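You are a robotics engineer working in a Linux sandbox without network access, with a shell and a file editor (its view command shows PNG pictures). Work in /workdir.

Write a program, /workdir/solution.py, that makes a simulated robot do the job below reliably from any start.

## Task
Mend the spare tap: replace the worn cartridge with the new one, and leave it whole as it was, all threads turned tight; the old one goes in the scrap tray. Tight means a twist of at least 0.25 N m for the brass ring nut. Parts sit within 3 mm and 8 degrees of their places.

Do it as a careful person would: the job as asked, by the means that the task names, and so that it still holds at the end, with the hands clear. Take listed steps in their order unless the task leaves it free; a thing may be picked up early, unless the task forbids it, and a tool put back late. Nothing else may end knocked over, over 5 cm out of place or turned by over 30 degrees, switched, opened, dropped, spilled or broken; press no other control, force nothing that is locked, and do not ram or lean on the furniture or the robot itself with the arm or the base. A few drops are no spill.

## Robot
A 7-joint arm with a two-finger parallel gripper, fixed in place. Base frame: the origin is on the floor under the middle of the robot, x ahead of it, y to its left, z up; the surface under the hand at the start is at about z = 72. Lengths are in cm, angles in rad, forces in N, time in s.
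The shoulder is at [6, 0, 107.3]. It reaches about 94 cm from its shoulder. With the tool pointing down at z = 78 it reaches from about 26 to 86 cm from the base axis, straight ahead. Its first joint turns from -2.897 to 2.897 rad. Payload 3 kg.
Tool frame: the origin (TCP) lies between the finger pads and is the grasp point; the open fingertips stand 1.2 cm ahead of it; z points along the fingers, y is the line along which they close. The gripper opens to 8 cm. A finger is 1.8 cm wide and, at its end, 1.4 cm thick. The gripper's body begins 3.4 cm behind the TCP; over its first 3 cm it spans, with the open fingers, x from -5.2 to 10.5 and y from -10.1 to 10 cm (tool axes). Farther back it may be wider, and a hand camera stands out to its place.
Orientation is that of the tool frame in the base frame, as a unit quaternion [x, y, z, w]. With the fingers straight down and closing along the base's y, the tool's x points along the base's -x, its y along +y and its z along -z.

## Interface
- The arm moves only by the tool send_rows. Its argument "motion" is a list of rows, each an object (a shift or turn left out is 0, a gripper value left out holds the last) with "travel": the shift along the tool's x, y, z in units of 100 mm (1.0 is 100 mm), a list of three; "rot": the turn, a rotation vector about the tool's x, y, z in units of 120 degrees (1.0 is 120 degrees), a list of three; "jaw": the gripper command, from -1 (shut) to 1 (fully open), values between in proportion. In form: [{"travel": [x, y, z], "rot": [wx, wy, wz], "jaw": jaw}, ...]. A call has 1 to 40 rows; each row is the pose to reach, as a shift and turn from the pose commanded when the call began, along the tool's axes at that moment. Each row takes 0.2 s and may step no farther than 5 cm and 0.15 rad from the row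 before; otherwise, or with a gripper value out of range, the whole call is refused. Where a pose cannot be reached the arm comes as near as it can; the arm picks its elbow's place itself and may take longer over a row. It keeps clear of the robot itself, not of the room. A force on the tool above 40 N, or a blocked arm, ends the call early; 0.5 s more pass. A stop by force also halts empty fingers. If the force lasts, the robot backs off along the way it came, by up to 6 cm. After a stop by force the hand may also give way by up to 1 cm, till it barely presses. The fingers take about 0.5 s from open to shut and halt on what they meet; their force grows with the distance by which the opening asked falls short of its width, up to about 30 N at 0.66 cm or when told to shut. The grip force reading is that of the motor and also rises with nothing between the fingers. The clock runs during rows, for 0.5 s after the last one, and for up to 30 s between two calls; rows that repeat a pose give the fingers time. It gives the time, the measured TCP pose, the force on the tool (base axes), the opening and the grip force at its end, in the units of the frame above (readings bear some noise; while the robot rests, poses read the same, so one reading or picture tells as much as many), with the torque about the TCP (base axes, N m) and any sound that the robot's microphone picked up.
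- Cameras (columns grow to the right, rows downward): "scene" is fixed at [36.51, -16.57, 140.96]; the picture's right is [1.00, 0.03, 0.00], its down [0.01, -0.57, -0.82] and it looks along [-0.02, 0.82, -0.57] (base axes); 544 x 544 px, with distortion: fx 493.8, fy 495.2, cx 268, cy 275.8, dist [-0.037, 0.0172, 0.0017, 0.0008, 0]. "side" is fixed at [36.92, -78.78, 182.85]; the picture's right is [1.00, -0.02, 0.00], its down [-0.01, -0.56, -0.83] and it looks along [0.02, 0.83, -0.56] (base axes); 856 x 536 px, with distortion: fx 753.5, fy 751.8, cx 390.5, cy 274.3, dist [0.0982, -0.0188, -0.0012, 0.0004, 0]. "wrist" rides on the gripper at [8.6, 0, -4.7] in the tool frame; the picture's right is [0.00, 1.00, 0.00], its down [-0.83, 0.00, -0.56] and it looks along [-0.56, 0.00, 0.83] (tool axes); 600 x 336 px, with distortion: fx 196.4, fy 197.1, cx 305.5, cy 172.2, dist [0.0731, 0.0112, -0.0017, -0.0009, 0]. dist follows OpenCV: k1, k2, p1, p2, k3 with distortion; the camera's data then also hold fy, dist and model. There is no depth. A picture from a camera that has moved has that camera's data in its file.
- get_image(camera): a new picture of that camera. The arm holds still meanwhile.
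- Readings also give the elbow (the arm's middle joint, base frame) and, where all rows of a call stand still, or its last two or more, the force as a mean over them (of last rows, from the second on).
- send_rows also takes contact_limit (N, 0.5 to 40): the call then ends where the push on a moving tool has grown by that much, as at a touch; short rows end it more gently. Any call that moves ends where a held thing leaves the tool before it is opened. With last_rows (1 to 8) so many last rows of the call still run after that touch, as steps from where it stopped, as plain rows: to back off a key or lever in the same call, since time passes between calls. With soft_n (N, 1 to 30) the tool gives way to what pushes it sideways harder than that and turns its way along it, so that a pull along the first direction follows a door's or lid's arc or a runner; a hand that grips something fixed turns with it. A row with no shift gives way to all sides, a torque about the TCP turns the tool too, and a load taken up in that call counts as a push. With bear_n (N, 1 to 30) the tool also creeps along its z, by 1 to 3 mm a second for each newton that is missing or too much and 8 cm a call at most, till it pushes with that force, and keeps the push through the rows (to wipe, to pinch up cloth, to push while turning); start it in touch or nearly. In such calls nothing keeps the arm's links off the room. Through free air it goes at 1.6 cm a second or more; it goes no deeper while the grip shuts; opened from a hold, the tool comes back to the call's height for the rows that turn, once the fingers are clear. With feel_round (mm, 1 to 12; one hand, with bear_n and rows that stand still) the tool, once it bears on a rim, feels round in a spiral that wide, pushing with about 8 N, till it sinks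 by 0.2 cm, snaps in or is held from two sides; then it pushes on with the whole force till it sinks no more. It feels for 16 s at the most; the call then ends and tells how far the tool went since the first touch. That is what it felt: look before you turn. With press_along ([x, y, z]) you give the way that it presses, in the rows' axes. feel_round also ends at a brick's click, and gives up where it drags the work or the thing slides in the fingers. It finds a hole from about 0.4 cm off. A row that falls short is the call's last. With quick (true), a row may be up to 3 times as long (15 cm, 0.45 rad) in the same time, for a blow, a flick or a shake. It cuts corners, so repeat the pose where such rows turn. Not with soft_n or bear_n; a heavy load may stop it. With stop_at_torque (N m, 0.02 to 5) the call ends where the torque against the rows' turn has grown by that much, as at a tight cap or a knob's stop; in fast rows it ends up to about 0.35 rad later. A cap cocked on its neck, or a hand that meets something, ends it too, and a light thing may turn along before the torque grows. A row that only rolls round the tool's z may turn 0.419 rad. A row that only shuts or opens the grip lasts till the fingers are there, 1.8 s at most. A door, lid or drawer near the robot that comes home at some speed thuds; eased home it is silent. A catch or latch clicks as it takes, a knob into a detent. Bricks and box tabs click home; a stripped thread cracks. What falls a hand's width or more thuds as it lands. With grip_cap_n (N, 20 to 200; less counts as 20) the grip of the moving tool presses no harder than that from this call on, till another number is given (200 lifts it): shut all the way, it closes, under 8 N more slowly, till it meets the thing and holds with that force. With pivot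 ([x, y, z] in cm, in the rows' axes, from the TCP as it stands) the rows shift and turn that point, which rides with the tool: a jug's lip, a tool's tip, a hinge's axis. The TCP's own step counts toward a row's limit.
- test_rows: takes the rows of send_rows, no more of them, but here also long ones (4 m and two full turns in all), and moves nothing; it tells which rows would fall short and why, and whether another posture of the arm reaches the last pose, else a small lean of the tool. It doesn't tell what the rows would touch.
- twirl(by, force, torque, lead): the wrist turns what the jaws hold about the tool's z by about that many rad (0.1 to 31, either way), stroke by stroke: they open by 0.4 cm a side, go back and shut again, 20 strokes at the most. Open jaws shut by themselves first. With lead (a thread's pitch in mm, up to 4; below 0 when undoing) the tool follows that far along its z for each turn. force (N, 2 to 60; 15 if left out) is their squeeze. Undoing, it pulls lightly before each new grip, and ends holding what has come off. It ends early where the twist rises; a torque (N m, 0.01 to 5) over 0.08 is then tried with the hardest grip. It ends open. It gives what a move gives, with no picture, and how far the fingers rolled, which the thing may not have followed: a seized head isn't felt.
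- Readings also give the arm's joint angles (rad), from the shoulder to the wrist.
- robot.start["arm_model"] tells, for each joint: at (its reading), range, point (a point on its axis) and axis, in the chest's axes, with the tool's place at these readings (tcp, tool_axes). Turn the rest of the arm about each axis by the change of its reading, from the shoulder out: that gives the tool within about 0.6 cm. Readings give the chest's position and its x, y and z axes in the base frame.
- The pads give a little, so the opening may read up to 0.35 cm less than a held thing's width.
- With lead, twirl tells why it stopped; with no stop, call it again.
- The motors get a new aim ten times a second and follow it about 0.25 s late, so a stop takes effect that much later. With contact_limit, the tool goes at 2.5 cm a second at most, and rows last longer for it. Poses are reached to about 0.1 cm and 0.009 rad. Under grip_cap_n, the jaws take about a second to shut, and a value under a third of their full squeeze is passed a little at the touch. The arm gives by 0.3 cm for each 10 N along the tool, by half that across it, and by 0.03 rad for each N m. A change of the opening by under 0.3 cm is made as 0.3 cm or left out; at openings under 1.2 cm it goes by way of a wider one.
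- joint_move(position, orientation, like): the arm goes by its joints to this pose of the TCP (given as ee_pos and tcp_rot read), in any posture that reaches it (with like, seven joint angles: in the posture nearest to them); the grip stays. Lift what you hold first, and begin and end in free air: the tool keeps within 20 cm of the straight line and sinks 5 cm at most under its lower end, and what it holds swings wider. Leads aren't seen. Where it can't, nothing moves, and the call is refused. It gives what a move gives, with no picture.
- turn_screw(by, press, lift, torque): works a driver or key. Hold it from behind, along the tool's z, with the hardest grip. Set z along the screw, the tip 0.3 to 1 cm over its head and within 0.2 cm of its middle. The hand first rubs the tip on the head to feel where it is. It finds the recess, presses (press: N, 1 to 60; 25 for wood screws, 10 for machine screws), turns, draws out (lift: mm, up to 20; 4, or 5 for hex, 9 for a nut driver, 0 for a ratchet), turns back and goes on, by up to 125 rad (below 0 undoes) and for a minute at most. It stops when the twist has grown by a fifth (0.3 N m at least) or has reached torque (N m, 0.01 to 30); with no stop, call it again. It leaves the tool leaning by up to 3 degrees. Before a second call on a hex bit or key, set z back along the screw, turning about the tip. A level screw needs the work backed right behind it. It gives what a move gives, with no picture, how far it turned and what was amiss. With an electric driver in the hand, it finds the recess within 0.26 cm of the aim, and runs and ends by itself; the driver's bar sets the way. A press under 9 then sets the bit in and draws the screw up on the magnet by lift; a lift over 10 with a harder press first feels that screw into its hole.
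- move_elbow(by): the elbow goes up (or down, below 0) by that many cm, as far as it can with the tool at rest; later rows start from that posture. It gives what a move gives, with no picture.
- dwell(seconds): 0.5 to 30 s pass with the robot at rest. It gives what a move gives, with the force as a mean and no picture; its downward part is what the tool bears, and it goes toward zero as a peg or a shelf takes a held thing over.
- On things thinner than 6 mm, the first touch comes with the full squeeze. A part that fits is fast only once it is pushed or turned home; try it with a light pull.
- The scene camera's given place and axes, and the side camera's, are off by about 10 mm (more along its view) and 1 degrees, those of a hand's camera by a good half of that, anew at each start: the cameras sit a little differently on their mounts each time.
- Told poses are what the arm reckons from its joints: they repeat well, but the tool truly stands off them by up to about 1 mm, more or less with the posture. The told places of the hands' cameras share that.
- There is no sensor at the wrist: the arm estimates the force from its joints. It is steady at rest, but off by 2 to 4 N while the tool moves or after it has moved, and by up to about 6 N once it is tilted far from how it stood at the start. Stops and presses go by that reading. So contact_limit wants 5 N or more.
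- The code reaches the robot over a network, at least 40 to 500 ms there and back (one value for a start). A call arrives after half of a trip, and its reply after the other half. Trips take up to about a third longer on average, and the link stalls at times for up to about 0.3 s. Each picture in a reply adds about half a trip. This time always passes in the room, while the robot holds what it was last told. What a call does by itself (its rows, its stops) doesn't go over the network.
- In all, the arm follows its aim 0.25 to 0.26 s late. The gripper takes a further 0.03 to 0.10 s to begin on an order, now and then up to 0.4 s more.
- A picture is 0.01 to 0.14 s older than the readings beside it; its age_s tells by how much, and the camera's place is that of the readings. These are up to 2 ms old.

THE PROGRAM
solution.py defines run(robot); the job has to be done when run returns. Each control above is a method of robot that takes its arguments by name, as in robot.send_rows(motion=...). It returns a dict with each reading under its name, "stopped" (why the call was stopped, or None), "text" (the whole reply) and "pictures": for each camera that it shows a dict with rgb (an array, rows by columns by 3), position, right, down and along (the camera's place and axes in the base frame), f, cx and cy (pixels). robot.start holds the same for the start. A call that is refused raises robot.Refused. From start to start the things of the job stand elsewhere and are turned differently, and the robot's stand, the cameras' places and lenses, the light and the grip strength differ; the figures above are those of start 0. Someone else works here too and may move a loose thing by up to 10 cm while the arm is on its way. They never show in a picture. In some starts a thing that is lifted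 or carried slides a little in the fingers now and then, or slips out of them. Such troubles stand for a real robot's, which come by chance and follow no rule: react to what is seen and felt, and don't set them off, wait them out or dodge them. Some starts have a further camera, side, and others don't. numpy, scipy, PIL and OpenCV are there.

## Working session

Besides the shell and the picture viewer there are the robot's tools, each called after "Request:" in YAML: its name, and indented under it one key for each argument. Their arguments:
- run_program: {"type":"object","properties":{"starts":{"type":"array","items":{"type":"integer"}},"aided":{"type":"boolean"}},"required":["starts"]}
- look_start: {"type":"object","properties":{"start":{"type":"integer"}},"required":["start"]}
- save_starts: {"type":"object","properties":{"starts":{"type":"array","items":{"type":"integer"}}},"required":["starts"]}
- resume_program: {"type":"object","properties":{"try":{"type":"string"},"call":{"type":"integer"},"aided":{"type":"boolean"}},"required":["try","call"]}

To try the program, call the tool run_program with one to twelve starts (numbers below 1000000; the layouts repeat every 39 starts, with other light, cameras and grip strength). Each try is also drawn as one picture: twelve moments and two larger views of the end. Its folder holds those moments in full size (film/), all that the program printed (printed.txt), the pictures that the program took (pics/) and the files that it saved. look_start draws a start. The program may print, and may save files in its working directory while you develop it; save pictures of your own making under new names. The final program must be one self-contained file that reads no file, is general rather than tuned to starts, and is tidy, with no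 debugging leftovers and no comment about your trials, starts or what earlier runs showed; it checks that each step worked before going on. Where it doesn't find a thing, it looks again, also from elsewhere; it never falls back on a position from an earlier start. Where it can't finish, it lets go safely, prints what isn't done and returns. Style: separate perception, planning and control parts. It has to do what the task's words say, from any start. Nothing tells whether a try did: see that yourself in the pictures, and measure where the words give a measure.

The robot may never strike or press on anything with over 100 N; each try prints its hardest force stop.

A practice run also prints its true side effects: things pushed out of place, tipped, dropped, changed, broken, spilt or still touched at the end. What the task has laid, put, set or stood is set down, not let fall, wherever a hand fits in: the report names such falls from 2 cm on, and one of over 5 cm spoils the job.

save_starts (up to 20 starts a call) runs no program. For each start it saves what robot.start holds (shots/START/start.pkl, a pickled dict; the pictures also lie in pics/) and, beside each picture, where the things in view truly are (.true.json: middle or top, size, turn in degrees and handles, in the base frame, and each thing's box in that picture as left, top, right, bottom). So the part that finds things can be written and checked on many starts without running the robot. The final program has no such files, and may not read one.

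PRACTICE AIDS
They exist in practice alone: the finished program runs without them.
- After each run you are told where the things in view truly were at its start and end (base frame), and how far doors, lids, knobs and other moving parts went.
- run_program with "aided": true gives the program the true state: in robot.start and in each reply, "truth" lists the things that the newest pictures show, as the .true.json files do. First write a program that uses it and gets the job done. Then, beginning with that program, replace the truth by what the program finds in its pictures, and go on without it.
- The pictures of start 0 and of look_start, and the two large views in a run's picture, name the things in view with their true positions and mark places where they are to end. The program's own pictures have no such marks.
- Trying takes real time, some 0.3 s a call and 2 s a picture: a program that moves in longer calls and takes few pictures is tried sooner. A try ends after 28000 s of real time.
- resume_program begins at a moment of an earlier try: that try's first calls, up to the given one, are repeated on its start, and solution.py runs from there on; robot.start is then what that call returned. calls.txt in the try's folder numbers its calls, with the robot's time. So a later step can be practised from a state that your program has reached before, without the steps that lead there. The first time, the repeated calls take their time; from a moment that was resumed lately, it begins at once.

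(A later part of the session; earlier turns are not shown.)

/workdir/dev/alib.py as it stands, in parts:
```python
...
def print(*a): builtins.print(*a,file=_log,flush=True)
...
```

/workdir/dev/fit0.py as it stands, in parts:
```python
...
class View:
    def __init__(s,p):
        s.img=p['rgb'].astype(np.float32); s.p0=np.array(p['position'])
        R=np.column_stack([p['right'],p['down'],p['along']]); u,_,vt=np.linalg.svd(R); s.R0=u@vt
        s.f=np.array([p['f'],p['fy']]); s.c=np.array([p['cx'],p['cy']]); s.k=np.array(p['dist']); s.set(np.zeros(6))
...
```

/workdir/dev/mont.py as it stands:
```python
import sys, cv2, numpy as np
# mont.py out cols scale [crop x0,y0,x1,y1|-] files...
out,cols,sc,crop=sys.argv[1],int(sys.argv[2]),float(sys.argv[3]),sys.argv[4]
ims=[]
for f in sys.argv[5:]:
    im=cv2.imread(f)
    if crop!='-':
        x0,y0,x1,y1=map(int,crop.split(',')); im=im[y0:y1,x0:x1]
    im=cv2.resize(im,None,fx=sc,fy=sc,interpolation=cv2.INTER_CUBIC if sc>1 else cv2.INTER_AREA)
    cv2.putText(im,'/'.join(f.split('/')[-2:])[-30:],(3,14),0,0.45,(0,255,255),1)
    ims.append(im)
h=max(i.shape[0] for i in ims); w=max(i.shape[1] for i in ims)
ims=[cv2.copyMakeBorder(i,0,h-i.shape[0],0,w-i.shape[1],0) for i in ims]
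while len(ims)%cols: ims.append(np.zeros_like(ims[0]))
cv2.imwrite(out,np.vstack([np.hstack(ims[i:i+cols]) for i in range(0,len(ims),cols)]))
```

View /workdir/v/m.png

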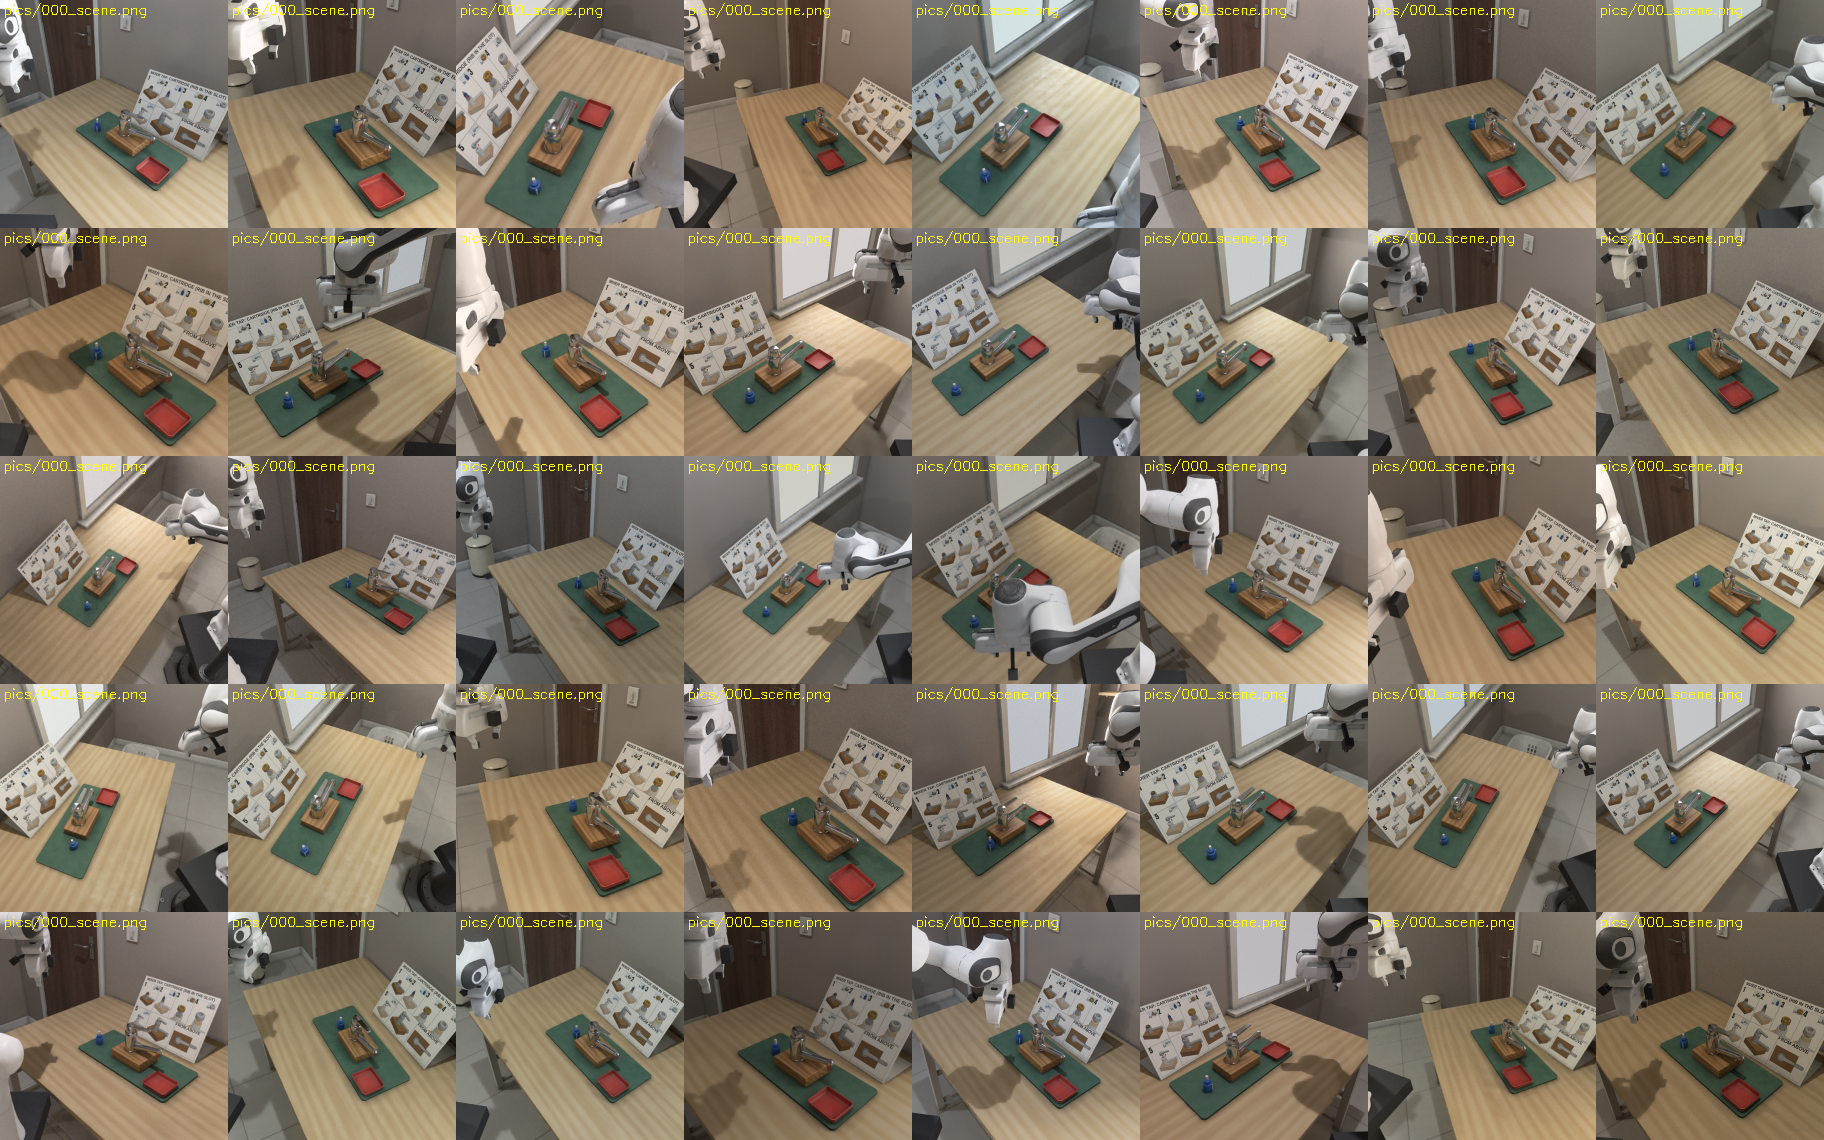

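```bash
mkdir -p /workdir/src && cd /workdir/src && cat > s0_head.py <<'E'
"""Mend the spare tap: strip it, change the cartridge and build it up again.

Lengths are in cm and angles in degrees unless a name says otherwise. The file has four parts:
the shapes of the things, perception, planning and control.
"""
from dataclasses import dataclass

import cv2
import numpy as np
from scipy.ndimage import gaussian_filter1d
from scipy.optimize import least_squares
from scipy.spatial.transform import Rotation

UP = np.array([0.0, 0.0, 1.0])


class Trouble(Exception):
    """A step did not work and cannot be put right."""


def unit(vector):
    return vector / (np.linalg.norm(vector, axis=-1, keepdims=True) + 1e-12)


def heading(azimuth):
    """The level direction at this azimuth."""
    return np.array([np.cos(np.radians(azimuth)), np.sin(np.radians(azimuth)), 0.0])


def azimuth_of(vector):
    return float(np.degrees(np.arctan2(vector[1], vector[0])))


def wrap(angle, period=360.0):
    return (angle + period / 2) % period - period / 2


def turn(axis, angle):
    """Rotation matrices about one axis, for one angle or many."""
    return Rotation.from_rotvec(np.multiply.outer(np.radians(angle), axis)).as_matrix()


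def at_height(point, z):
    return np.array([point[0], point[1], z])


def lattice(*axes):
    return np.stack(np.meshgrid(*axes, indexing="ij"), -1).reshape(-1, len(axes))


def span(half, step):
    count = int(round(half / step))
    return step * np.arange(-count, count + 1)


@dataclass
class Pose:
    """A frame: its origin and its axes (as columns)."""

    p: np.ndarray
    R: np.ndarray

    def __matmul__(self, other):
        return Pose(self.p + self.R @ other.p, self.R @ other.R)

    def inverse(self):
        return Pose(-self.R.T @ self.p, self.R.T)

    def world(self, points):
        return np.asarray(points, float) @ self.R.T + self.p

    def local(self, points):
        return (np.asarray(points, float) - self.p) @ self.R

    def shifted(self, by):
        return Pose(self.p + by, self.R)

    @property
    def yaw(self):
        return azimuth_of(self.R[:, 0])

    @property
    def tilt(self):
        return float(np.degrees(np.arccos(np.clip(self.R[2, 2], -1, 1))))


def standing(point, yaw):
    return Pose(np.asarray(point, float), turn(UP, yaw))


E
cat > s1_shapes.py <<'E'
# ----------------------------------------------------------------------------------------------
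# Shapes
# ----------------------------------------------------------------------------------------------

TABLE_Z = 72.0


@dataclass
class Slab:
    """A flat box with rounded edges; its frame lies in the middle of its underside."""

    length: float
    width: float
    height: float
    corner: float
    top_round: float
    foot_round: float

    def covers(self, local, margin=0.0):
        return (np.abs(local[..., :2]) < np.array([self.length, self.width]) / 2 + margin).all(-1)

    def outline(self, eye, count):
        """Points of the outline seen from `eye`, with their directions along and across it."""
        half = np.array([self.length, self.width, 0.0]) / 2
        out = np.repeat([[0.0, -1, 0], [1, 0, 0], [0, 1, 0], [-1, 0, 0]], count, 0)
        along = np.cross(UP, out)
        share = np.tile((np.arange(count) + 0.5) * 2 / count - 1, 4)[:, None]
        points = out * half + along * (half - self.corner) * share
        near = ((eye - points) * out).sum(1) > 0
        radius = np.where(near, self.foot_round, self.top_round)[:, None]
        points = points - radius * out
        points[:, 2] = np.where(near, self.foot_round, self.height - self.top_round)
        across = unit(np.cross(along, points - eye))
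        across *= np.sign((across * out).sum(1))[:, None]
        return points + radius * across, along, across


MAT = Slab(52.0, 24.0, 1.0, 2.5, 0.29, 0.12)
BLOCK = Slab(17.0, 12.0, 4.6, 0.7, 0.65, 0.56)
TRAY = Slab(11.0, 10.0, 2.2, 1.5, 0.1, 0.3)
MAT_Z = TABLE_Z + MAT.height
TAP_ON_BLOCK = np.array([-2.0, 0.0, 0.0])
TRAY_ON_MAT = np.array([19.5, -6.0, MAT.height])

E
cat > s2_see.py <<'E'
# ----------------------------------------------------------------------------------------------
# Perception
# ----------------------------------------------------------------------------------------------


def soft(value, width):
    return 0.5 + 0.5 * np.tanh(value / width)


def lookup(image, pixels):
    """Interpolated values of an image at pixel positions; zero outside of it."""
    flat = pixels.reshape(-1, 2).astype(np.float32)
    padded = np.vstack([flat, np.zeros((1024 - len(flat) % 1024, 2), np.float32)])
    values = cv2.remap(image, padded.reshape(-1, 1024, 2), None, cv2.INTER_LINEAR)
    return values.reshape(len(padded), -1)[:len(flat)].reshape(pixels.shape[:-1] + image.shape[2:])


class View:
    """One picture with its camera."""

    def __init__(self, picture, mount=np.zeros(6)):
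        self.rgb = picture["rgb"].astype(np.float32)
        axes = np.column_stack([picture["right"], picture["down"], picture["along"]])
        self.told = Pose(np.array(picture["position"], float), Rotation.from_matrix(axes).as_matrix())
        self.focal = np.array([picture["f"], picture.get("fy", picture["f"])])
        self.centre = np.array([picture["cx"], picture["cy"]])
        self.lens = np.array(picture.get("dist", np.zeros(5)), float)
        self.size = np.array(self.rgb.shape[1::-1])
        self.remount(mount)
        logs = np.log(cv2.GaussianBlur(self.rgb, (0, 0), 0.7) + 6)
        self.redness, self.blueness = logs[..., 0] - logs[..., 1], logs[..., 2] - logs[..., 1]
        self.green = soft(-self.redness - self.blueness - 0.22, 0.06) * soft(0.03 - self.redness, 0.05)
        self.red = soft(self.redness - 0.45, 0.1) * soft(self.redness + self.blueness - 0.35, 0.1)

    def remount(self, mount):
        """Corrects the told place of the camera by a shift and a rotation vector (rad)."""
        self.pose = self.told @ Pose(mount[:3], Rotation.from_rotvec(mount[3:]).as_matrix())

    def project(self, points):
        local = self.pose.local(points)
        depth = np.maximum(local[..., 2], 0.01)
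        x, y = np.clip(local[..., 0] / depth, -3, 3), np.clip(local[..., 1] / depth, -3, 3)
        k1, k2, p1, p2, k3 = self.lens
        square = x * x + y * y
        gain = np.maximum(1 + square * (k1 + square * (k2 + square * k3)), 0.8)
        bent = [x * gain + 2 * p1 * x * y + p2 * (square + 2 * x * x),
                y * gain + 2 * p2 * x * y + p1 * (square + 2 * y * y)]
        return np.stack(bent, -1) * self.focal + self.centre

    def shows(self, pixels, margin=0):
        return ((pixels > margin) & (pixels < self.size - 1 - margin)).all(-1)


def search_mat(views, around):
    """Rough pose of the mat, by matching its plan to the pictures laid flat on the table."""
    steps = span(100, 1.0)
    floor = np.append(lattice(steps, steps) + around[:2], np.full((len(steps) ** 2, 1), MAT_Z), 1)
    plan = sum(lookup(np.dstack([v.green, v.red]), v.project(floor)) for v in views) / len(views)
    plan = plan.reshape(len(steps), len(steps), 2)
    reach = span(34, 1.0)
    patch = lattice(reach, reach, [0.0]).reshape(len(reach), len(reach), 3)
    best = (-np.inf, None)
    for yaw in np.arange(0, 360, 3.0):
        local = patch @ turn(UP, yaw)
        mat, tray = MAT.covers(local), TRAY.covers(local - TRAY_ON_MAT)
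        green = 2.0 * (mat & ~tray) - MAT.covers(local, 4)
        fit = cv2.matchTemplate(plan, np.dstack([green, 2.0 * tray]).astype(np.float32), cv2.TM_CCORR)
        if fit.max() > best[0]:
            cell = np.array(np.unravel_index(fit.argmax(), fit.shape)) + len(reach) // 2
            best = (fit.max(), standing(at_height(around[:2] + steps[cell], TABLE_Z), yaw))
    return best[1] if best[0] > 150 else None


def search_slab(view, slab, guess, shade, half, twist):
    """Pose near `guess` at which `shade` is high just inside a slab's outline and low outside."""
    best, fit = guess, 0.0
    for reach, step, swing in ((half, 0.8, twist), (0.9, 0.3, 3.0), (0.3, 0.1, 1.0)):
        moves = lattice(span(reach, step), span(reach, step), span(swing, 5 * step))
        points, _, across = slab.outline(best.local(view.pose.p), 10)
        rim = np.stack([points - across * (0.2 + step / 2), points + across * (0.2 + step / 2)])
        placed = np.einsum("nij,skj->nski", turn(UP, best.yaw + moves[:, 2]), rim)
        pixels = view.project(placed + (best.p + moves * [1, 1, 0])[:, None, None])
        values, seen = lookup(shade, pixels), view.shows(pixels).all(1)
        fits = ((values[:, 0] - values[:, 1]) * seen).mean(1)
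        move, fit = moves[fits.argmax()], fits.max()
        best = standing(best.p + move * [1, 1, 0], best.yaw + move[2])
    return best, fit


def trace_outline(view, slab, pose, reach):
    """Edges between green and not green near a slab's outline: which, where and their normals."""
    points, along, across = slab.outline(pose.local(view.pose.p), 40)
    pixels = view.project(pose.world(points))
    tangent = unit(view.project(pose.world(points + 0.01 * along)) - pixels)
    normal = tangent[:, ::-1] * [1, -1]
    normal *= np.sign(((view.project(pose.world(points + 0.01 * across)) - pixels) * normal).sum(1))[:, None]
    if slab is not MAT:
        normal = -normal
    offsets = span(reach + 3, 0.5)
    line = pixels[:, None] + offsets[:, None] * normal[:, None]
    profile = np.mean([lookup(view.rgb[..., 0], line + k * tangent[:, None]) for k in (-1, 0, 1)], 0)
    slope = 2 * gaussian_filter1d(profile, 1.5, axis=1, order=1)
    green = lookup(view.green, line)
    strength = slope[:, 6:-6] * ((green[:, :-12] > 0.5) & (green[:, 12:] < 0.5))
    peak = strength.argmax(1) + 6
    before, top, after = (slope[np.arange(len(peak)), peak + k] for k in (-1, 0, 1))
    found = (strength.max(1) > 4) & (top >= before) & (top >= after) & view.shows(pixels, reach + 4)
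    offset = offsets[peak] + 0.25 * (before - after) / (before - 2 * top + after - 1e-9)
    return found, (pixels + offset[:, None] * normal)[found], normal[found]


def fit_slabs(views, slabs, poses, mount, free_mount):
    """Fits the poses of slabs, and the camera's mount if it is free, to their edges in the views."""
    values = np.concatenate([mount] + [[*pose.p[:2], pose.yaw] for pose in poses])
    first = 0 if free_mount else 6

    def unpack(free):
        values[first:] = free
        for view in views:
            view.remount(values[:6])
        return [standing([x, y, pose.p[2]], yaw) for (x, y, yaw), pose in zip(values[6:].reshape(-1, 3), poses)]

    def misfit(free):
        errors = []
        for slab, pose, traced in zip(slabs, unpack(free), edges):
            for view, (found, pixels, normals) in zip(views, traced):
                points = slab.outline(pose.local(view.pose.p), 40)[0][found]
                errors.append(((view.project(pose.world(points)) - pixels) * normals).sum(1))
        return np.concatenate(errors)

    for reach in (9, 5, 3, 2) if free_mount else (4, 2):
        edges = [[trace_outline(view, slab, pose, reach) for view in views]
                 for slab, pose in zip(slabs, unpack(values[first:]))]
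        if min(sum(found.sum() for found, _, _ in traced) for traced in edges) < 25:
            return None
        result = least_squares(misfit, values[first:].copy(), loss="cauchy", f_scale=reach / 6)
        fitted = unpack(result.x)
    return fitted, values[:6].copy(), np.median(np.abs(result.fun)), len(result.fun)

E
cat > ../dev/dl.py <<'E'
import sys,glob,pickle,time,json
exec(''.join(open(f).read() for f in sorted(glob.glob('/workdir/src/s[0-3]*.py'))))
np.set_printoptions(precision=2,suppress=True,linewidth=200)
def ld(f):
    d=pickle.load(open(f,'rb')); d['pic']['rgb']=cv2.imread(f[:-4]+'.png')[...,::-1].copy(); return d
RUNS=sorted(glob.glob('/workdir/runs/015_*')+glob.glob('/workdir/runs/020_*'),key=lambda r:int(r.split('start')[1]))
E
cd ../dev && cat > t1.py <<'E'
from dl import *
for s in range(40):
    d=pickle.load(open(f'../shots/{s}/start.pkl','rb'))
    t=json.load(open(glob.glob(f'../shots/{s}/pics/*scene.true.json')[0])); T={x['name']:x for x in (t['things'] if isinstance(t,dict) else t)}
    c=np.array(T['chrome dome']['centre'])+2*heading(-45)
    o=[]
    for cams in (['scene'],['scene','wrist'],['side']):
        t0=time.time(); m=search_mat([View(d['pictures'][k]) for k in cams],np.array(d['ee_pos']))
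        o.append(None if m is None else np.r_[(m.p-c)[:2],wrap(m.yaw+45)])
    print(s,*o,'%.2f'%(time.time()-t0))
E
python t1.py
```

```text
0 [-0.32  0.11  3.  ] [-0.32  0.11  3.  ] [-1.32 -1.89  3.  ] 0.70
1 [-0.41  1.86  3.  ] [-0.41  1.86  3.  ] [-1.41  0.86  3.  ] 0.68
2 [-0.97  0.43  3.  ] [-0.97  0.43  3.  ] [-0.97 -0.57 -0.  ] 0.63
3 [-0.68  3.63  3.  ] [-0.68  1.63  3.  ] [ 0.32 -0.37  3.  ] 0.67
4 [-1.88 -0.95  3.  ] [-0.88 -0.95  3.  ] [0.12 0.05 3.  ] 0.69
5 [-1.17  1.51  3.  ] [-0.17  0.51  3.  ] [-0.17 -0.49 -3.  ] 0.53
6 [-0.82  0.97  3.  ] [-0.82  0.97  3.  ] [-1.82 -1.03  3.  ] 0.55
7 [-3.38 -0.59 -0.  ] [-2.38 -0.59  3.  ] [-0.38  0.41  3.  ] 0.77
8 [0.61 0.87 3.  ] [-0.39  0.87  3.  ] [ 0.61 -2.13  3.  ] 0.78
9 [-0.03 -0.03  3.  ] [-0.03 -1.03  3.  ] [-0.03 -1.03  3.  ] 0.78
10 [0.3  0.87 3.  ] [-0.7  -0.13  3.  ] [ 2.3  -1.13  3.  ] 0.78
11 [2.24 1.42 3.  ] [ 1.24  0.42 -3.  ] [-0.76  0.42  3.  ] 0.79
12 [-0.28  1.34  3.  ] [-0.28  0.34  3.  ] [ 0.72 -0.66 -3.  ] 0.82
13 [-2.63 -0.35  3.  ] [-1.63 -1.35  3.  ] [ 0.37 -0.35  3.  ] 1.30
14 [-0.16 -0.04  3.  ] [-0.16 -0.04  3.  ] [ 0.84 -1.04 -0.  ] 0.82
15 [-1.88  7.23  3.  ] [0.12 1.23 3.  ] [0.12 0.23 3.  ] 1.09
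16 [ 0.13 -2.01 -0.  ] [ 0.13 -2.01  3.  ] [-0.87 -1.01  3.  ] 1.18
17 [0.21 0.42 3.  ] [-1.79 -0.58  6.  ] [ 0.21 -1.58  3.  ] 0.83
18 [-0.65 -3.08  3.  ] [-1.65 -2.08  3.  ] [-0.65 -2.08 -0.  ] 0.70
19 [-1.85  1.77  3.  ] [-0.85 -0.23  3.  ] [ 0.15 -1.23 -3.  ] 0.60
20 [-0.88  1.15 -0.  ] [-0.88  0.15  3.  ] [0.12 0.15 3.  ] 0.74
21 [-3.99 -3.11  3.  ] [-3.99 -3.11  3.  ] [ 0.01  1.89 -0.  ] 0.72
22 [-1.84 -0.26  3.  ] [-1.84 -0.26  3.  ] [ 2.16 -1.26  3.  ] 0.71
23 [-0.21 -1.21  3.  ] [-0.21 -1.21  3.  ] [-1.21 -4.21  3.  ] 0.71
24 [ 1.18 -0.55  3.  ] [ 1.18 -0.55  3.  ] [ 0.18  1.45 -3.  ] 0.72
25 [-0.7 -1.9  3. ] [ 0.3 -0.9  3. ] [1.3 0.1 3. ] 0.73
26 [0.36 0.68 3.  ] [0.36 0.68 3.  ] [-0.64  1.68  3.  ] 0.73
27 [ 0.36 -2.3   3.  ] [ 0.36 -1.3   3.  ] [-1.64  0.7   3.  ] 0.72
28 [ 2.02 -0.47  3.  ] [ 1.02 -0.47  3.  ] [ 1.02 -1.47  3.  ] 0.72
29 [ 1.43 -0.72  3.  ] [ 1.43 -1.72  3.  ] [ 0.43 -0.72  3.  ] 0.71
30 [ 0.49 -2.38  3.  ] [ 0.49 -1.38  3.  ] [ 0.49 -0.38  3.  ] 0.71
31 [ 1.11 -0.91  3.  ] [ 1.11 -0.91  3.  ] [-0.89  0.09  3.  ] 0.69
32 [0.59 1.03 3.  ] [0.59 1.03 3.  ] [ 0.59 -1.97  3.  ] 0.71
33 [-0.46  0.28 -3.  ] [-0.46  0.28  3.  ] [1.54 0.28 3.  ] 0.66
34 [-0.22 -1.63  3.  ] [-0.22 -1.63  3.  ] [-0.22 -0.63  3.  ] 0.38
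35 [-2.27 -1.5   3.  ] [-1.27 -1.5   3.  ] [0.73 0.5  3.  ] 1.14
36 [-0.59 -2.81  3.  ] [-0.59 -1.81  3.  ] [ 0.41 -0.81 -0.  ] 1.26
37 [2.03 0.33 3.  ] [1.03 0.33 3.  ] [ 1.03 -2.67  3.  ] 0.79
38 [0.16 3.4  3.  ] [-0.84  1.4   6.  ] [0.16 0.4  3.  ] 0.82
39 [-0.66 -1.37  3.  ] [ 0.34 -1.37  3.  ] [-1.66 -0.37  3.  ] 1.10
```

```bash
cd /workdir/src && python - <<'E'
s=open('s1_shapes.py').read()
s=s.replace('''    def covers(self, local, margin=0.0):
        return (np.abs(local[..., :2]) < np.array([self.length, self.width]) / 2 + margin).all(-1)
''','''    def inset(self, local):
        """How far points lie inside the plan of the slab; negative outside."""
        return (np.array([self.length, self.width]) / 2 - np.abs(local[..., :2])).min(-1)
''')
open('s1_shapes.py','w').write(s)
s=open('s2_see.py').read()
s=s.replace('''        mat, tray = MAT.covers(local), TRAY.covers(local - TRAY_ON_MAT)
        green = 2.0 * (mat & ~tray) - MAT.covers(local, 4)
''','''        tray = soft(TRAY.inset(local - TRAY_ON_MAT), 1.0)
        green = 2.0 * soft(MAT.inset(local), 1.0) * (1 - tray) - soft(MAT.inset(local) + 4, 1.0)
''')
open('s2_see.py','w').write(s)
E
cd ../dev && python t1.py | awk 'NR%4==1' && cat > t2.py <<'E'
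from dl import *
out={}
for r in RUNS:
    D=[ld(f) for f in sorted(glob.glob(r+'/p0*survey.pkl'))]; V=[View(d['pic']) for d in D]
    c=np.array(D[0]['truth']['chrome dome']['centre'])*[1,1,0]
    t0=time.time()
    g=standing(c+2*heading(-45)+[2,-3,72],-41)
    mat,f1=search_slab(V[0],MAT,g,V[0].green,6,8)
    blk,f2=search_slab(V[0],BLOCK,mat.shifted(UP),1-V[0].green,6,12)
    (m,b),mount,med,n=fit_slabs(V,[MAT,BLOCK],[mat,blk],np.zeros(6),True)
    out[r]=(mount,m,b)
    print(r[-8:],'%.2f %.2f'%(f1,f2),(mat.p-m.p)[:2],(blk.p-b.p)[:2],'mount',mount[:3],np.degrees(mount[3:]),'med %.2f n %d'%(med,n),'tap',(b.world(TAP_ON_BLOCK)-c)[:2],'%.2f %.2f'%(b.yaw+45,m.yaw+45),m.local(b.p)[:2],'%.1fs'%(time.time()-t0))
pickle.dump({k:(v[0],(v[1].p,v[1].R),(v[2].p,v[2].R)) for k,v in out.items()},open('cal.pkl','wb'))
E
python t2.py
```

```text
0 [-1.32  0.11  3.  ] [-1.32  0.11  3.  ] [-1.32 -1.89  3.  ] 0.83
4 [-1.88 -0.95 -0.  ] [-0.88 -0.95 -0.  ] [0.12 0.05 3.  ] 0.88
8 [0.61 0.87 3.  ] [-0.39  0.87  3.  ] [ 1.61 -2.13 -0.  ] 0.83
12 [-0.28  1.34 -0.  ] [-0.28  0.34  3.  ] [ 0.72 -0.66 -0.  ] 0.82
16 [ 0.13 -2.01 -0.  ] [ 0.13 -2.01 -0.  ] [-0.87 -1.01 -0.  ] 0.86
20 [-0.88  1.15 -0.  ] [-0.88  0.15 -0.  ] [ 0.12  1.15 -0.  ] 0.82
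24 [ 1.18  0.45 -0.  ] [ 1.18 -0.55 -0.  ] [ 0.18  0.45 -0.  ] 0.82
28 [ 2.02 -0.47  3.  ] [ 1.02 -0.47  3.  ] [ 1.02 -1.47 -0.  ] 0.84
32 [0.59 1.03 3.  ] [0.59 0.03 3.  ] [ 0.59 -1.97  3.  ] 0.97
36 [-0.59 -2.81  3.  ] [-0.59 -1.81  3.  ] [ 0.41 -0.81 -0.  ] 0.85
5_start1 0.52 0.49 [0.01 0.45] [0.16 0.35] mount [ 0.03 -0.33  0.71] [ 0.43  0.32 -0.03] med 0.15 n 1089 tap [-0.07  0.05] 0.03 -0.05 [0.04 0.03] 1.9s
5_start2 0.64 0.75 [-0.28 -0.38] [-0.47 -0.41] mount [-0.13  0.64  0.12] [0.21 0.03 0.34] med 0.12 n 1079 tap [0.07 0.11] -0.10 -0.15 [-0.03  0.01] 1.4s
5_start3 0.49 0.53 [ 0.35 -0.21] [-0.24 -0.24] mount [ 0.23  0.16 -0.29] [-0.07 -0.23 -0.36] med 0.13 n 1076 tap [0.03 0.04] 0.09 0.06 [-0.03  0.01] 2.1s
5_start4 0.62 0.51 [0.44 0.17] [0.51 0.07] mount [ 0.57 -0.55  0.35] [-0.04 -0.02 -0.04] med 0.11 n 1090 tap [-0.01  0.12] 0.30 0.28 [0.02 0.02] 1.6s
5_start5 0.62 0.44 [ 0.26 -0.28] [-0.3 -0.1] mount [ 0.12 -0.58  0.37] [-0.59  0.21  0.13] med 0.21 n 1061 tap [ 0.1 -0.1] 0.04 -0.05 [-0.04 -0.  ] 1.7s
5_start6 0.69 0.49 [-0.18  0.56] [-0.53  0.55] mount [-0.16 -0.43  0.46] [-0.15 -0.58  1.2 ] med 0.18 n 1088 tap [-0.16 -0.14] -0.28 -0.24 [0.03 0.04] 1.8s
0_start7 0.50 0.76 [ 0.94 -0.36] [ 0.34 -0.16] mount [ 0.22 -0.09 -1.1 ] [-0.23  0.22 -0.56] med 0.21 n 1096 tap [-0.04 -0.04] 0.12 -0.03 [0.   0.01] 1.2s
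0_start8 0.51 0.77 [ 0.06 -0.17] [-0.45 -0.09] mount [-0.15 -0.03 -0.48] [-0.59 -0.23 -0.18] med 0.16 n 1094 tap [ 0.05 -0.  ] -0.18 -0.25 [-0.01  0.02] 1.7s
0_start9 0.65 0.67 [ 1.05 -1.06] [ 0.62 -0.87] mount [ 0.53  0.18 -0.09] [0.09 0.75 0.39] med 0.17 n 1078 tap [-0.02 -0.13] 0.06 0.11 [0.01 0.03] 1.4s
_start10 0.49 0.54 [ 0.47 -0.71] [-0.66 -0.61] mount [-0.01  0.6  -1.65] [-0.67 -0.62 -0.03] med 0.13 n 1065 tap [-0.05  0.01] 0.10 0.04 [0.01 0.02] 1.7s
_start11 0.49 0.61 [ 0.92 -0.6 ] [-0.14 -0.31] mount [ 0.    0.36 -1.45] [-0.29 -0.03  0.32] med 0.14 n 1104 tap [-0.06 -0.  ] 0.30 0.28 [0.04 0.05] 1.5s
_start12 0.67 0.49 [-0.34  0.01] [-0.34 -0.  ] mount [ 0.13 -0.21  0.58] [-0.36 -0.22 -0.08] med 0.22 n 1026 tap [-0.06  0.1 ] 0.26 0.19 [-0.01  0.01] 1.6s
_start13 0.72 0.52 [ 0.07 -0.65] [-0.16 -0.53] mount [0.09 0.2  0.58] [-0.08  0.5   0.18] med 0.19 n 1088 tap [-0.04  0.22] 0.18 0.11 [0.04 0.01] 1.6s
_start14 0.68 0.66 [-0.31 -0.34] [-0.27 -0.38] mount [ 0.26 -0.09  0.16] [-0.7  -0.31  0.04] med 0.16 n 1025 tap [0.07 0.08] 0.10 0.07 [-0.06  0.  ] 1.9s
_start15 0.72 0.59 [-0.85  0.71] [-0.8   0.47] mount [-0.57  0.15  0.14] [ 0.11 -0.42 -0.4 ] med 0.26 n 1092 tap [-0.   -0.17] -0.00 -0.08 [-0.07 -0.01] 1.8s
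_start16 0.56 0.77 [ 0.06 -0.45] [-0.29 -0.35] mount [-0.11 -0.16 -0.15] [-0.75  0.27 -0.04] med 0.11 n 1093 tap [-0.11 -0.06] 0.07 0.11 [0.04 0.03] 0.9s
_start17 0.48 0.67 [ 0.8 -0.9] [-0.47 -0.55] mount [ 0.19  0.49 -1.34] [-0.61 -0.26  0.27] med 0.17 n 1075 tap [0.07 0.05] 0.25 0.17 [-0.05  0.02] 1.8s
_start18 0.66 0.78 [-0.41 -0.8 ] [-0.59 -0.74] mount [-0.34  0.48  0.27] [-0.46  0.61  0.11] med 0.11 n 1085 tap [-0.01 -0.06] 0.06 0.06 [-0.04  0.02] 1.6s
```

```bash
cd /workdir/dev && cat >> dl.py <<'E'
import os
if os.path.exists('/workdir/dev/cal.pkl'):
    CAL={k:(v[0],Pose(*v[1]),Pose(*v[2])) for k,v in pickle.load(open('/workdir/dev/cal.pkl','rb')).items()}
E
cat > t3.py <<'E'
from dl import *
# shape + tilt fit per start
for r in RUNS:
    mount,m,b=CAL[r]
    D=[ld(f) for f in sorted(glob.glob(r+'/p0*survey.pkl'))]; V=[View(d['pic'],mount) for d in D]
    E=[[trace_outline(v,s,p,2) for v in V] for s,p in((MAT,m),(BLOCK,b))]
    def res(x):
        T=Pose(b.p,np.eye(3))@Pose(np.zeros(3),Rotation.from_rotvec([x[12],x[13],0]).as_matrix())@Pose(-b.p,np.eye(3))
        S=[Slab(52+x[14],24+x[15],1,2.5,.29+x[16],.12),Slab(17+x[17],12+x[18],4.6+x[19],.7,.65+x[20],.56+x[21])]
        P=[T@standing([x[6],x[7],72],x[8]),T@standing([x[9],x[10],73],x[11])]; o=[]
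        for s,p,e in zip(S,P,E):
            for v,(f,q,n) in zip(V,e):
                v.remount(x[:6]); o.append(((v.project(p.world(s.outline(p.local(v.pose.p),40)[0][f]))-q)*n).sum(1))
        return np.concatenate(o)
    x0=np.r_[mount,m.p[:2],m.yaw,b.p[:2],b.yaw,np.zeros(10)]
    o=''
    for free in (list(range(14)),list(range(14))+[17,18,19,20,21,16]):
        def f(y): x=x0.copy(); x[free]=y; return res(x)
        R=least_squares(f,x0[free],loss='cauchy',f_scale=.33); x=x0.copy(); x[free]=R.x
        o+=' | med %.2f dm %s db %s tilt %s'%(np.median(abs(R.fun)),x[:3]-mount[:3],x[9:11]-b.p[:2],np.degrees(x[12:14]))
    print(r[-7:],o,x[14:])
E
python t3.py
```

```text
_start1  | med 0.14 dm [-0. -0. -0.] db [-0.  0.] tilt [0.06 0.04] | med 0.11 dm [-0.    0.13 -0.21] db [-0.   -0.01] tilt [0.06 0.03] [ 0.    0.   -0.32  0.04 -0.    0.15 -0.2   0.14]
_start2  | med 0.12 dm [ 0.   -0.01 -0.01] db [0. 0.] tilt [ 0.03 -0.07] | med 0.09 dm [-0.    0.11 -0.05] db [-0.01  0.01] tilt [-0.03  0.02] [ 0.    0.   -0.11 -0.12 -0.09 -0.27 -0.77 -0.09]
_start3  | med 0.13 dm [-0.   -0.01 -0.  ] db [0. 0.] tilt [ 0.05 -0.02] | med 0.08 dm [-0.02  0.1  -0.07] db [0.   0.01] tilt [ 0. -0.] [ 0.    0.   -0.1  -0.06 -0.04 -0.35 -0.8   0.02]
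_start4  | med 0.11 dm [-0. -0. -0.] db [0. 0.] tilt [0.02 0.  ] | med 0.09 dm [-0.01  0.07 -0.08] db [ 0.   -0.01] tilt [ 0.03 -0.04] [ 0.    0.   -0.09  0.06  0.03  0.2   0.15  0.14]
_start5  | med 0.21 dm [-0.01 -0.01 -0.01] db [0. 0.] tilt [ 0.07 -0.01] | med 0.15 dm [-0.   -0.02  0.1 ] db [-0.01  0.02] tilt [ 0.13 -0.01] [ 0.    0.    0.25 -0.09 -0.06 -0.43 -0.76 -0.23]
_start6  | med 0.19 dm [0.01 0.04 0.01] db [-0.01 -0.01] tilt [-0.18  0.25] | med 0.16 dm [-0.03  0.2  -0.32] db [ 0.01 -0.02] tilt [-0.02  0.28] [ 0.    0.   -0.46  0.15  0.13  0.39  0.23  0.42]
_start7  | med 0.21 dm [-0.01  0.01  0.  ] db [-0.  0.] tilt [0.06 0.14] | med 0.13 dm [-0.02  0.14 -0.08] db [-0.  0.] tilt [0.03 0.08] [ 0.    0.   -0.12 -0.05 -0.05 -0.39 -0.92  0.02]
_start8  | med 0.15 dm [-0.    0.01  0.  ] db [-0.  0.] tilt [0.07 0.18] | med 0.10 dm [ 0.    0.11 -0.03] db [ 0. -0.] tilt [0.09 0.17] [ 0.    0.    0.02  0.01 -0.   -0.09 -0.3   0.04]
_start9  | med 0.17 dm [-0.   -0.02 -0.  ] db [-0.  0.] tilt [0.12 0.06] | med 0.12 dm [-0.01  0.2  -0.19] db [-0.01  0.  ] tilt [0.04 0.09] [ 0.    0.   -0.32 -0.06 -0.04 -0.32 -0.93  0.22]
start10  | med 0.12 dm [-0.02 -0.    0.  ] db [-0.  0.] tilt [0.13 0.17] | med 0.10 dm [-0.02  0.09 -0.03] db [-0.  0.] tilt [0.11 0.2 ] [ 0.    0.   -0.06 -0.04 -0.04 -0.19 -0.51  0.03]
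start11  | med 0.14 dm [ 0.   -0.01 -0.  ] db [0. 0.] tilt [ 0.04 -0.05] | med 0.10 dm [-0.01  0.22 -0.3 ] db [ 0.   -0.01] tilt [-0.06 -0.04] [ 0.    0.   -0.5   0.04  0.02  0.16 -0.26  0.31]
start12  | med 0.20 dm [-0.02 -0.03 -0.01] db [0.   0.01] tilt [0.23 0.05] | med 0.15 dm [-0.04 -0.    0.13] db [0.01 0.  ] tilt [0.23 0.02] [ 0.    0.    0.29 -0.03 -0.03 -0.27 -0.42 -0.13]
start13  | med 0.19 dm [-0.02 -0.02 -0.01] db [-0.  0.] tilt [0.17 0.13] | med 0.12 dm [-0.05  0.08 -0.04] db [-0.01  0.01] tilt [0.17 0.08] [ 0.    0.   -0.02 -0.04 -0.04  0.   -0.3  -0.01]
start14  | med 0.16 dm [ 0.   -0.02 -0.01] db [0. 0.] tilt [ 0.04 -0.12] | med 0.14 dm [-0.01  0.09 -0.03] db [-0.01  0.01] tilt [-0.02 -0.06] [ 0.    0.   -0.04 -0.11 -0.08 -0.38 -0.84 -0.02]
start15  | med 0.25 dm [0.01 0.02 0.01] db [ 0.   -0.01] tilt [-0.16 -0.03] | med 0.15 dm [-0.01  0.16 -0.1 ] db [0.01 0.02] tilt [-0.09  0.05] [ 0.    0.   -0.15 -0.07 -0.03 -0.42 -1.01  0.01]
start16  | med 0.11 dm [0.   0.01 0.  ] db [-0. -0.] tilt [-0.04  0.02] | med 0.09 dm [-0.01  0.08 -0.11] db [-0.  0.] tilt [-0.02  0.  ] [ 0.    0.   -0.15  0.01  0.   -0.11 -0.37  0.  ]
start17  | med 0.17 dm [0.   0.01 0.  ] db [-0. -0.] tilt [-0.03  0.  ] | med 0.11 dm [-0.01  0.18 -0.12] db [0. 0.] tilt [-0.08  0.04] [ 0.    0.   -0.19 -0.04 -0.03 -0.26 -0.77  0.06]
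start18  | med 0.11 dm [0.   0.01 0.  ] db [-0. -0.] tilt [-0.05  0.01] | med 0.09 dm [-0.    0.11 -0.04] db [0. 0.] tilt [-0.07  0.03] [ 0.    0.   -0.07 -0.04 -0.03 -0.15 -0.44  0.09]
```

```bash
cd /workdir/dev && cat > t4.py <<'E'
from dl import *
rows={}
for r in RUNS:
    mount,m,b=CAL[r]
    for f in sorted(glob.glob(r+'/p*.pkl')):
        tag=f.split('/')[-1][4:-4]
        if not tag.endswith(('on_tap','over','survey','fitted','lifted')): continue
        if tag=='survey': tag=f.split('/')[-1][:-4]
        d=ld(f); v=View(d['pic'],mount)
        g,fit=search_slab(v,BLOCK,b,1-v.green,1.6,12)
        o=fit_slabs([v],[BLOCK],[g],mount,False)
        if o is None: print(f,'none'); continue
        p=o[0][0]; e=(p.world(TAP_ON_BLOCK)-b.world(TAP_ON_BLOCK))@d['R']
        rows.setdefault(tag,[]).append([e[0],e[1],wrap(p.yaw-b.yaw),o[2],o[3],fit])
for k,v in rows.items():
    v=np.array(v); print('%-14s n%2d median'%(k,len(v)),np.median(v,0),'mad',np.median(abs(v-np.median(v,0)),0)[:3]*1.5,'max',abs(v).max(0)[:3],'min',v.min(0)[4:])
E
python t4.py
```

```text
p00_survey     n18 median [ -0.02  -0.01   0.14   0.13 128.     0.66] mad [0.02 0.01 0.1 ] max [0.06 0.06 0.41] min [113.     0.44]
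p01_survey     n18 median [  0.03   0.     0.13   0.16 131.     0.77] mad [0.02 0.01 0.08] max [0.06 0.04 0.35] min [112.     0.47]
p02_survey     n18 median [-0.06 -0.01 -0.05  0.14 92.5   0.55] mad [0.04 0.01 0.07] max [1.69 0.05 0.23] min [84.    0.36]
p03_survey     n18 median [  0.     0.01   0.     0.13 112.5    0.66] mad [0.01 0.02 0.07] max [0.02 0.04 0.14] min [104.     0.47]
p04_survey     n18 median [ -0.01   0.    -0.09   0.15 140.5    0.8 ] mad [0.01 0.01 0.11] max [0.03 0.05 0.27] min [131.     0.47]
lever_on_tap   n18 median [  0.01  -0.01  -0.07   0.19 121.     0.74] mad [0.04 0.03 0.06] max [0.11 0.06 0.18] min [111.     0.58]
lever_lifted   n18 median [ -0.     0.01  -0.07   0.17 145.     0.88] mad [0.03 0.03 0.06] max [0.2  0.07 0.3 ] min [122.     0.53]
dome_on_tap    n16 median [  0.02   0.05   0.06   0.2  117.     0.75] mad [0.02 0.03 0.11] max [0.06 0.29 0.2 ] min [105.     0.64]
dome_lifted    n16 median [ -0.     0.04   0.04   0.18 126.     0.77] mad [0.02 0.03 0.06] max [0.07 0.26 0.21] min [120.    0.5]
nut_on_tap     n16 median [  0.02   0.02  -0.02   0.21 127.5    0.79] mad [0.04 0.04 0.08] max [0.23 0.06 0.4 ] min [111.     0.65]
nut_lifted     n15 median [  0.02  -0.03  -0.06   0.17 131.     0.78] mad [0.05 0.05 0.18] max [0.21 0.2  8.92] min [113.     0.53]
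old_on_tap     n15 median [  0.04   0.06   0.14   0.18 127.     0.78] mad [0.05 0.03 0.17] max [0.09 0.3  8.98] min [120.     0.63]
old_lifted     n15 median [  0.01   0.07   0.07   0.19 129.     0.79] mad [0.04 0.03 0.18] max [0.09 0.31 8.99] min [122.     0.54]
new_over       n13 median [  0.03  -0.01   0.08   0.21 128.     0.77] mad [0.03 0.06 0.24] max [0.27 0.08 8.8 ] min [122.     0.52]
new_fitted     n13 median [  0.02  -0.     0.05   0.21 130.     0.81] mad [0.05 0.06 0.35] max [0.28 0.11 8.92] min [125.     0.61]
nut_over       n13 median [ -0.04   0.04  -0.     0.25 108.     0.67] mad [0.05 0.03 0.16] max [0.31 0.12 9.04] min [103.     0.54]
nut_fitted     n13 median [ -0.14   0.1   -0.61   0.24 110.     0.63] mad [0.15 0.05 1.85] max [0.37 0.25 7.09] min [95.    0.58]
dome_over      n13 median [ -0.04   0.21  -0.64   0.17 127.     0.77] mad [0.06 0.11 1.75] max [0.1  0.49 7.24] min [118.     0.55]
dome_fitted    n13 median [ -0.03   0.23  -0.6    0.22 120.     0.74] mad [0.06 0.12 1.68] max [0.22 0.54 7.95] min [109.     0.56]
lever_over     n13 median [  0.2    0.03  -0.71   0.17 146.     0.88] mad [0.11 0.05 1.79] max [0.49 0.21 8.25] min [111.    0.5]
lever_fitted   n13 median [  0.24   0.01  -0.75   0.19 121.     0.74] mad [0.11 0.06 1.78] max [0.5  0.22 8.13] min [97.    0.46]
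```

```bash
cd /workdir && ls runs/015_start1 | head -120 | grep png | tr '\n' ' ' && python dev/mont.py v/m.png 3 2.6 190,110,420,336 runs/015_start1/p*lever_lifted.png runs/015_start1/p*lever_close.png runs/015_start1/p*dome_lifted.png runs/015_start1/p*dome_close.png runs/015_start1/p*nut_lifted.png runs/015_start1/p*old_lifted.png && ls runs/020_start{8,10,11}/*lost*
```

```text
film.png p00_survey.png p01_survey.png p02_survey.png p03_survey.png p04_survey.png p05_lever_on_tap.png p06_lever_gripped.png p07_lever_lifted.png p08_lever_carried.png p09_lever_parked.png p10_dome_on_tap.png p11_dome_gripped.png p12_dome_lifted.png p13_dome_carried.png p14_dome_parked.png p15_nut_on_tap.png p16_nut_gripped.png p17_nut_lifted.png p18_nut_carried.png p19_nut_parked.png p20_old_on_tap.png p21_old_gripped.png p22_old_lifted.png p23_old_carried.png p24_old_parked.png p25_new_far.png p26_new_near.png p27_new_close.png p28_new_around.png p29_new_picked.png p30_new_up.png p31_new_over.png p32_new_above.png p33_new_fitted.png p34_nut_far.png p35_nut_near.png p36_nut_close.png p37_nut_around.png p38_nut_picked.png p39_nut_up.png p40_nut_over.png p41_nut_above.png p42_nut_set.png p43_nut_fitted.png p44_dome_far.png p45_dome_near.png p46_dome_close.png p47_dome_around.png p48_dome_picked.png p49_dome_up.png p50_dome_over.png p51_dome_above.png p52_dome_set.png p53_dome_fitted.png p54_lever_far.png p55_lever_near.png p56_lever_close.png p57_lever_around.png runs/020_start10/p12_lost.pkl
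runs/020_start10/p12_lost.png
runs/020_start10/p13_lost.pkl
runs/020_start10/p13_lost.png
runs/020_start11/p07_lost.pkl
runs/020_start11/p07_lost.png
runs/020_start11/p08_lost.pkl
runs/020_start11/p08_lost.png
runs/020_start8/p21_lost.pkl
runs/020_start8/p21_lost.png
runs/020_start8/p22_lost.pkl
runs/020_start8/p22_lost.png
```

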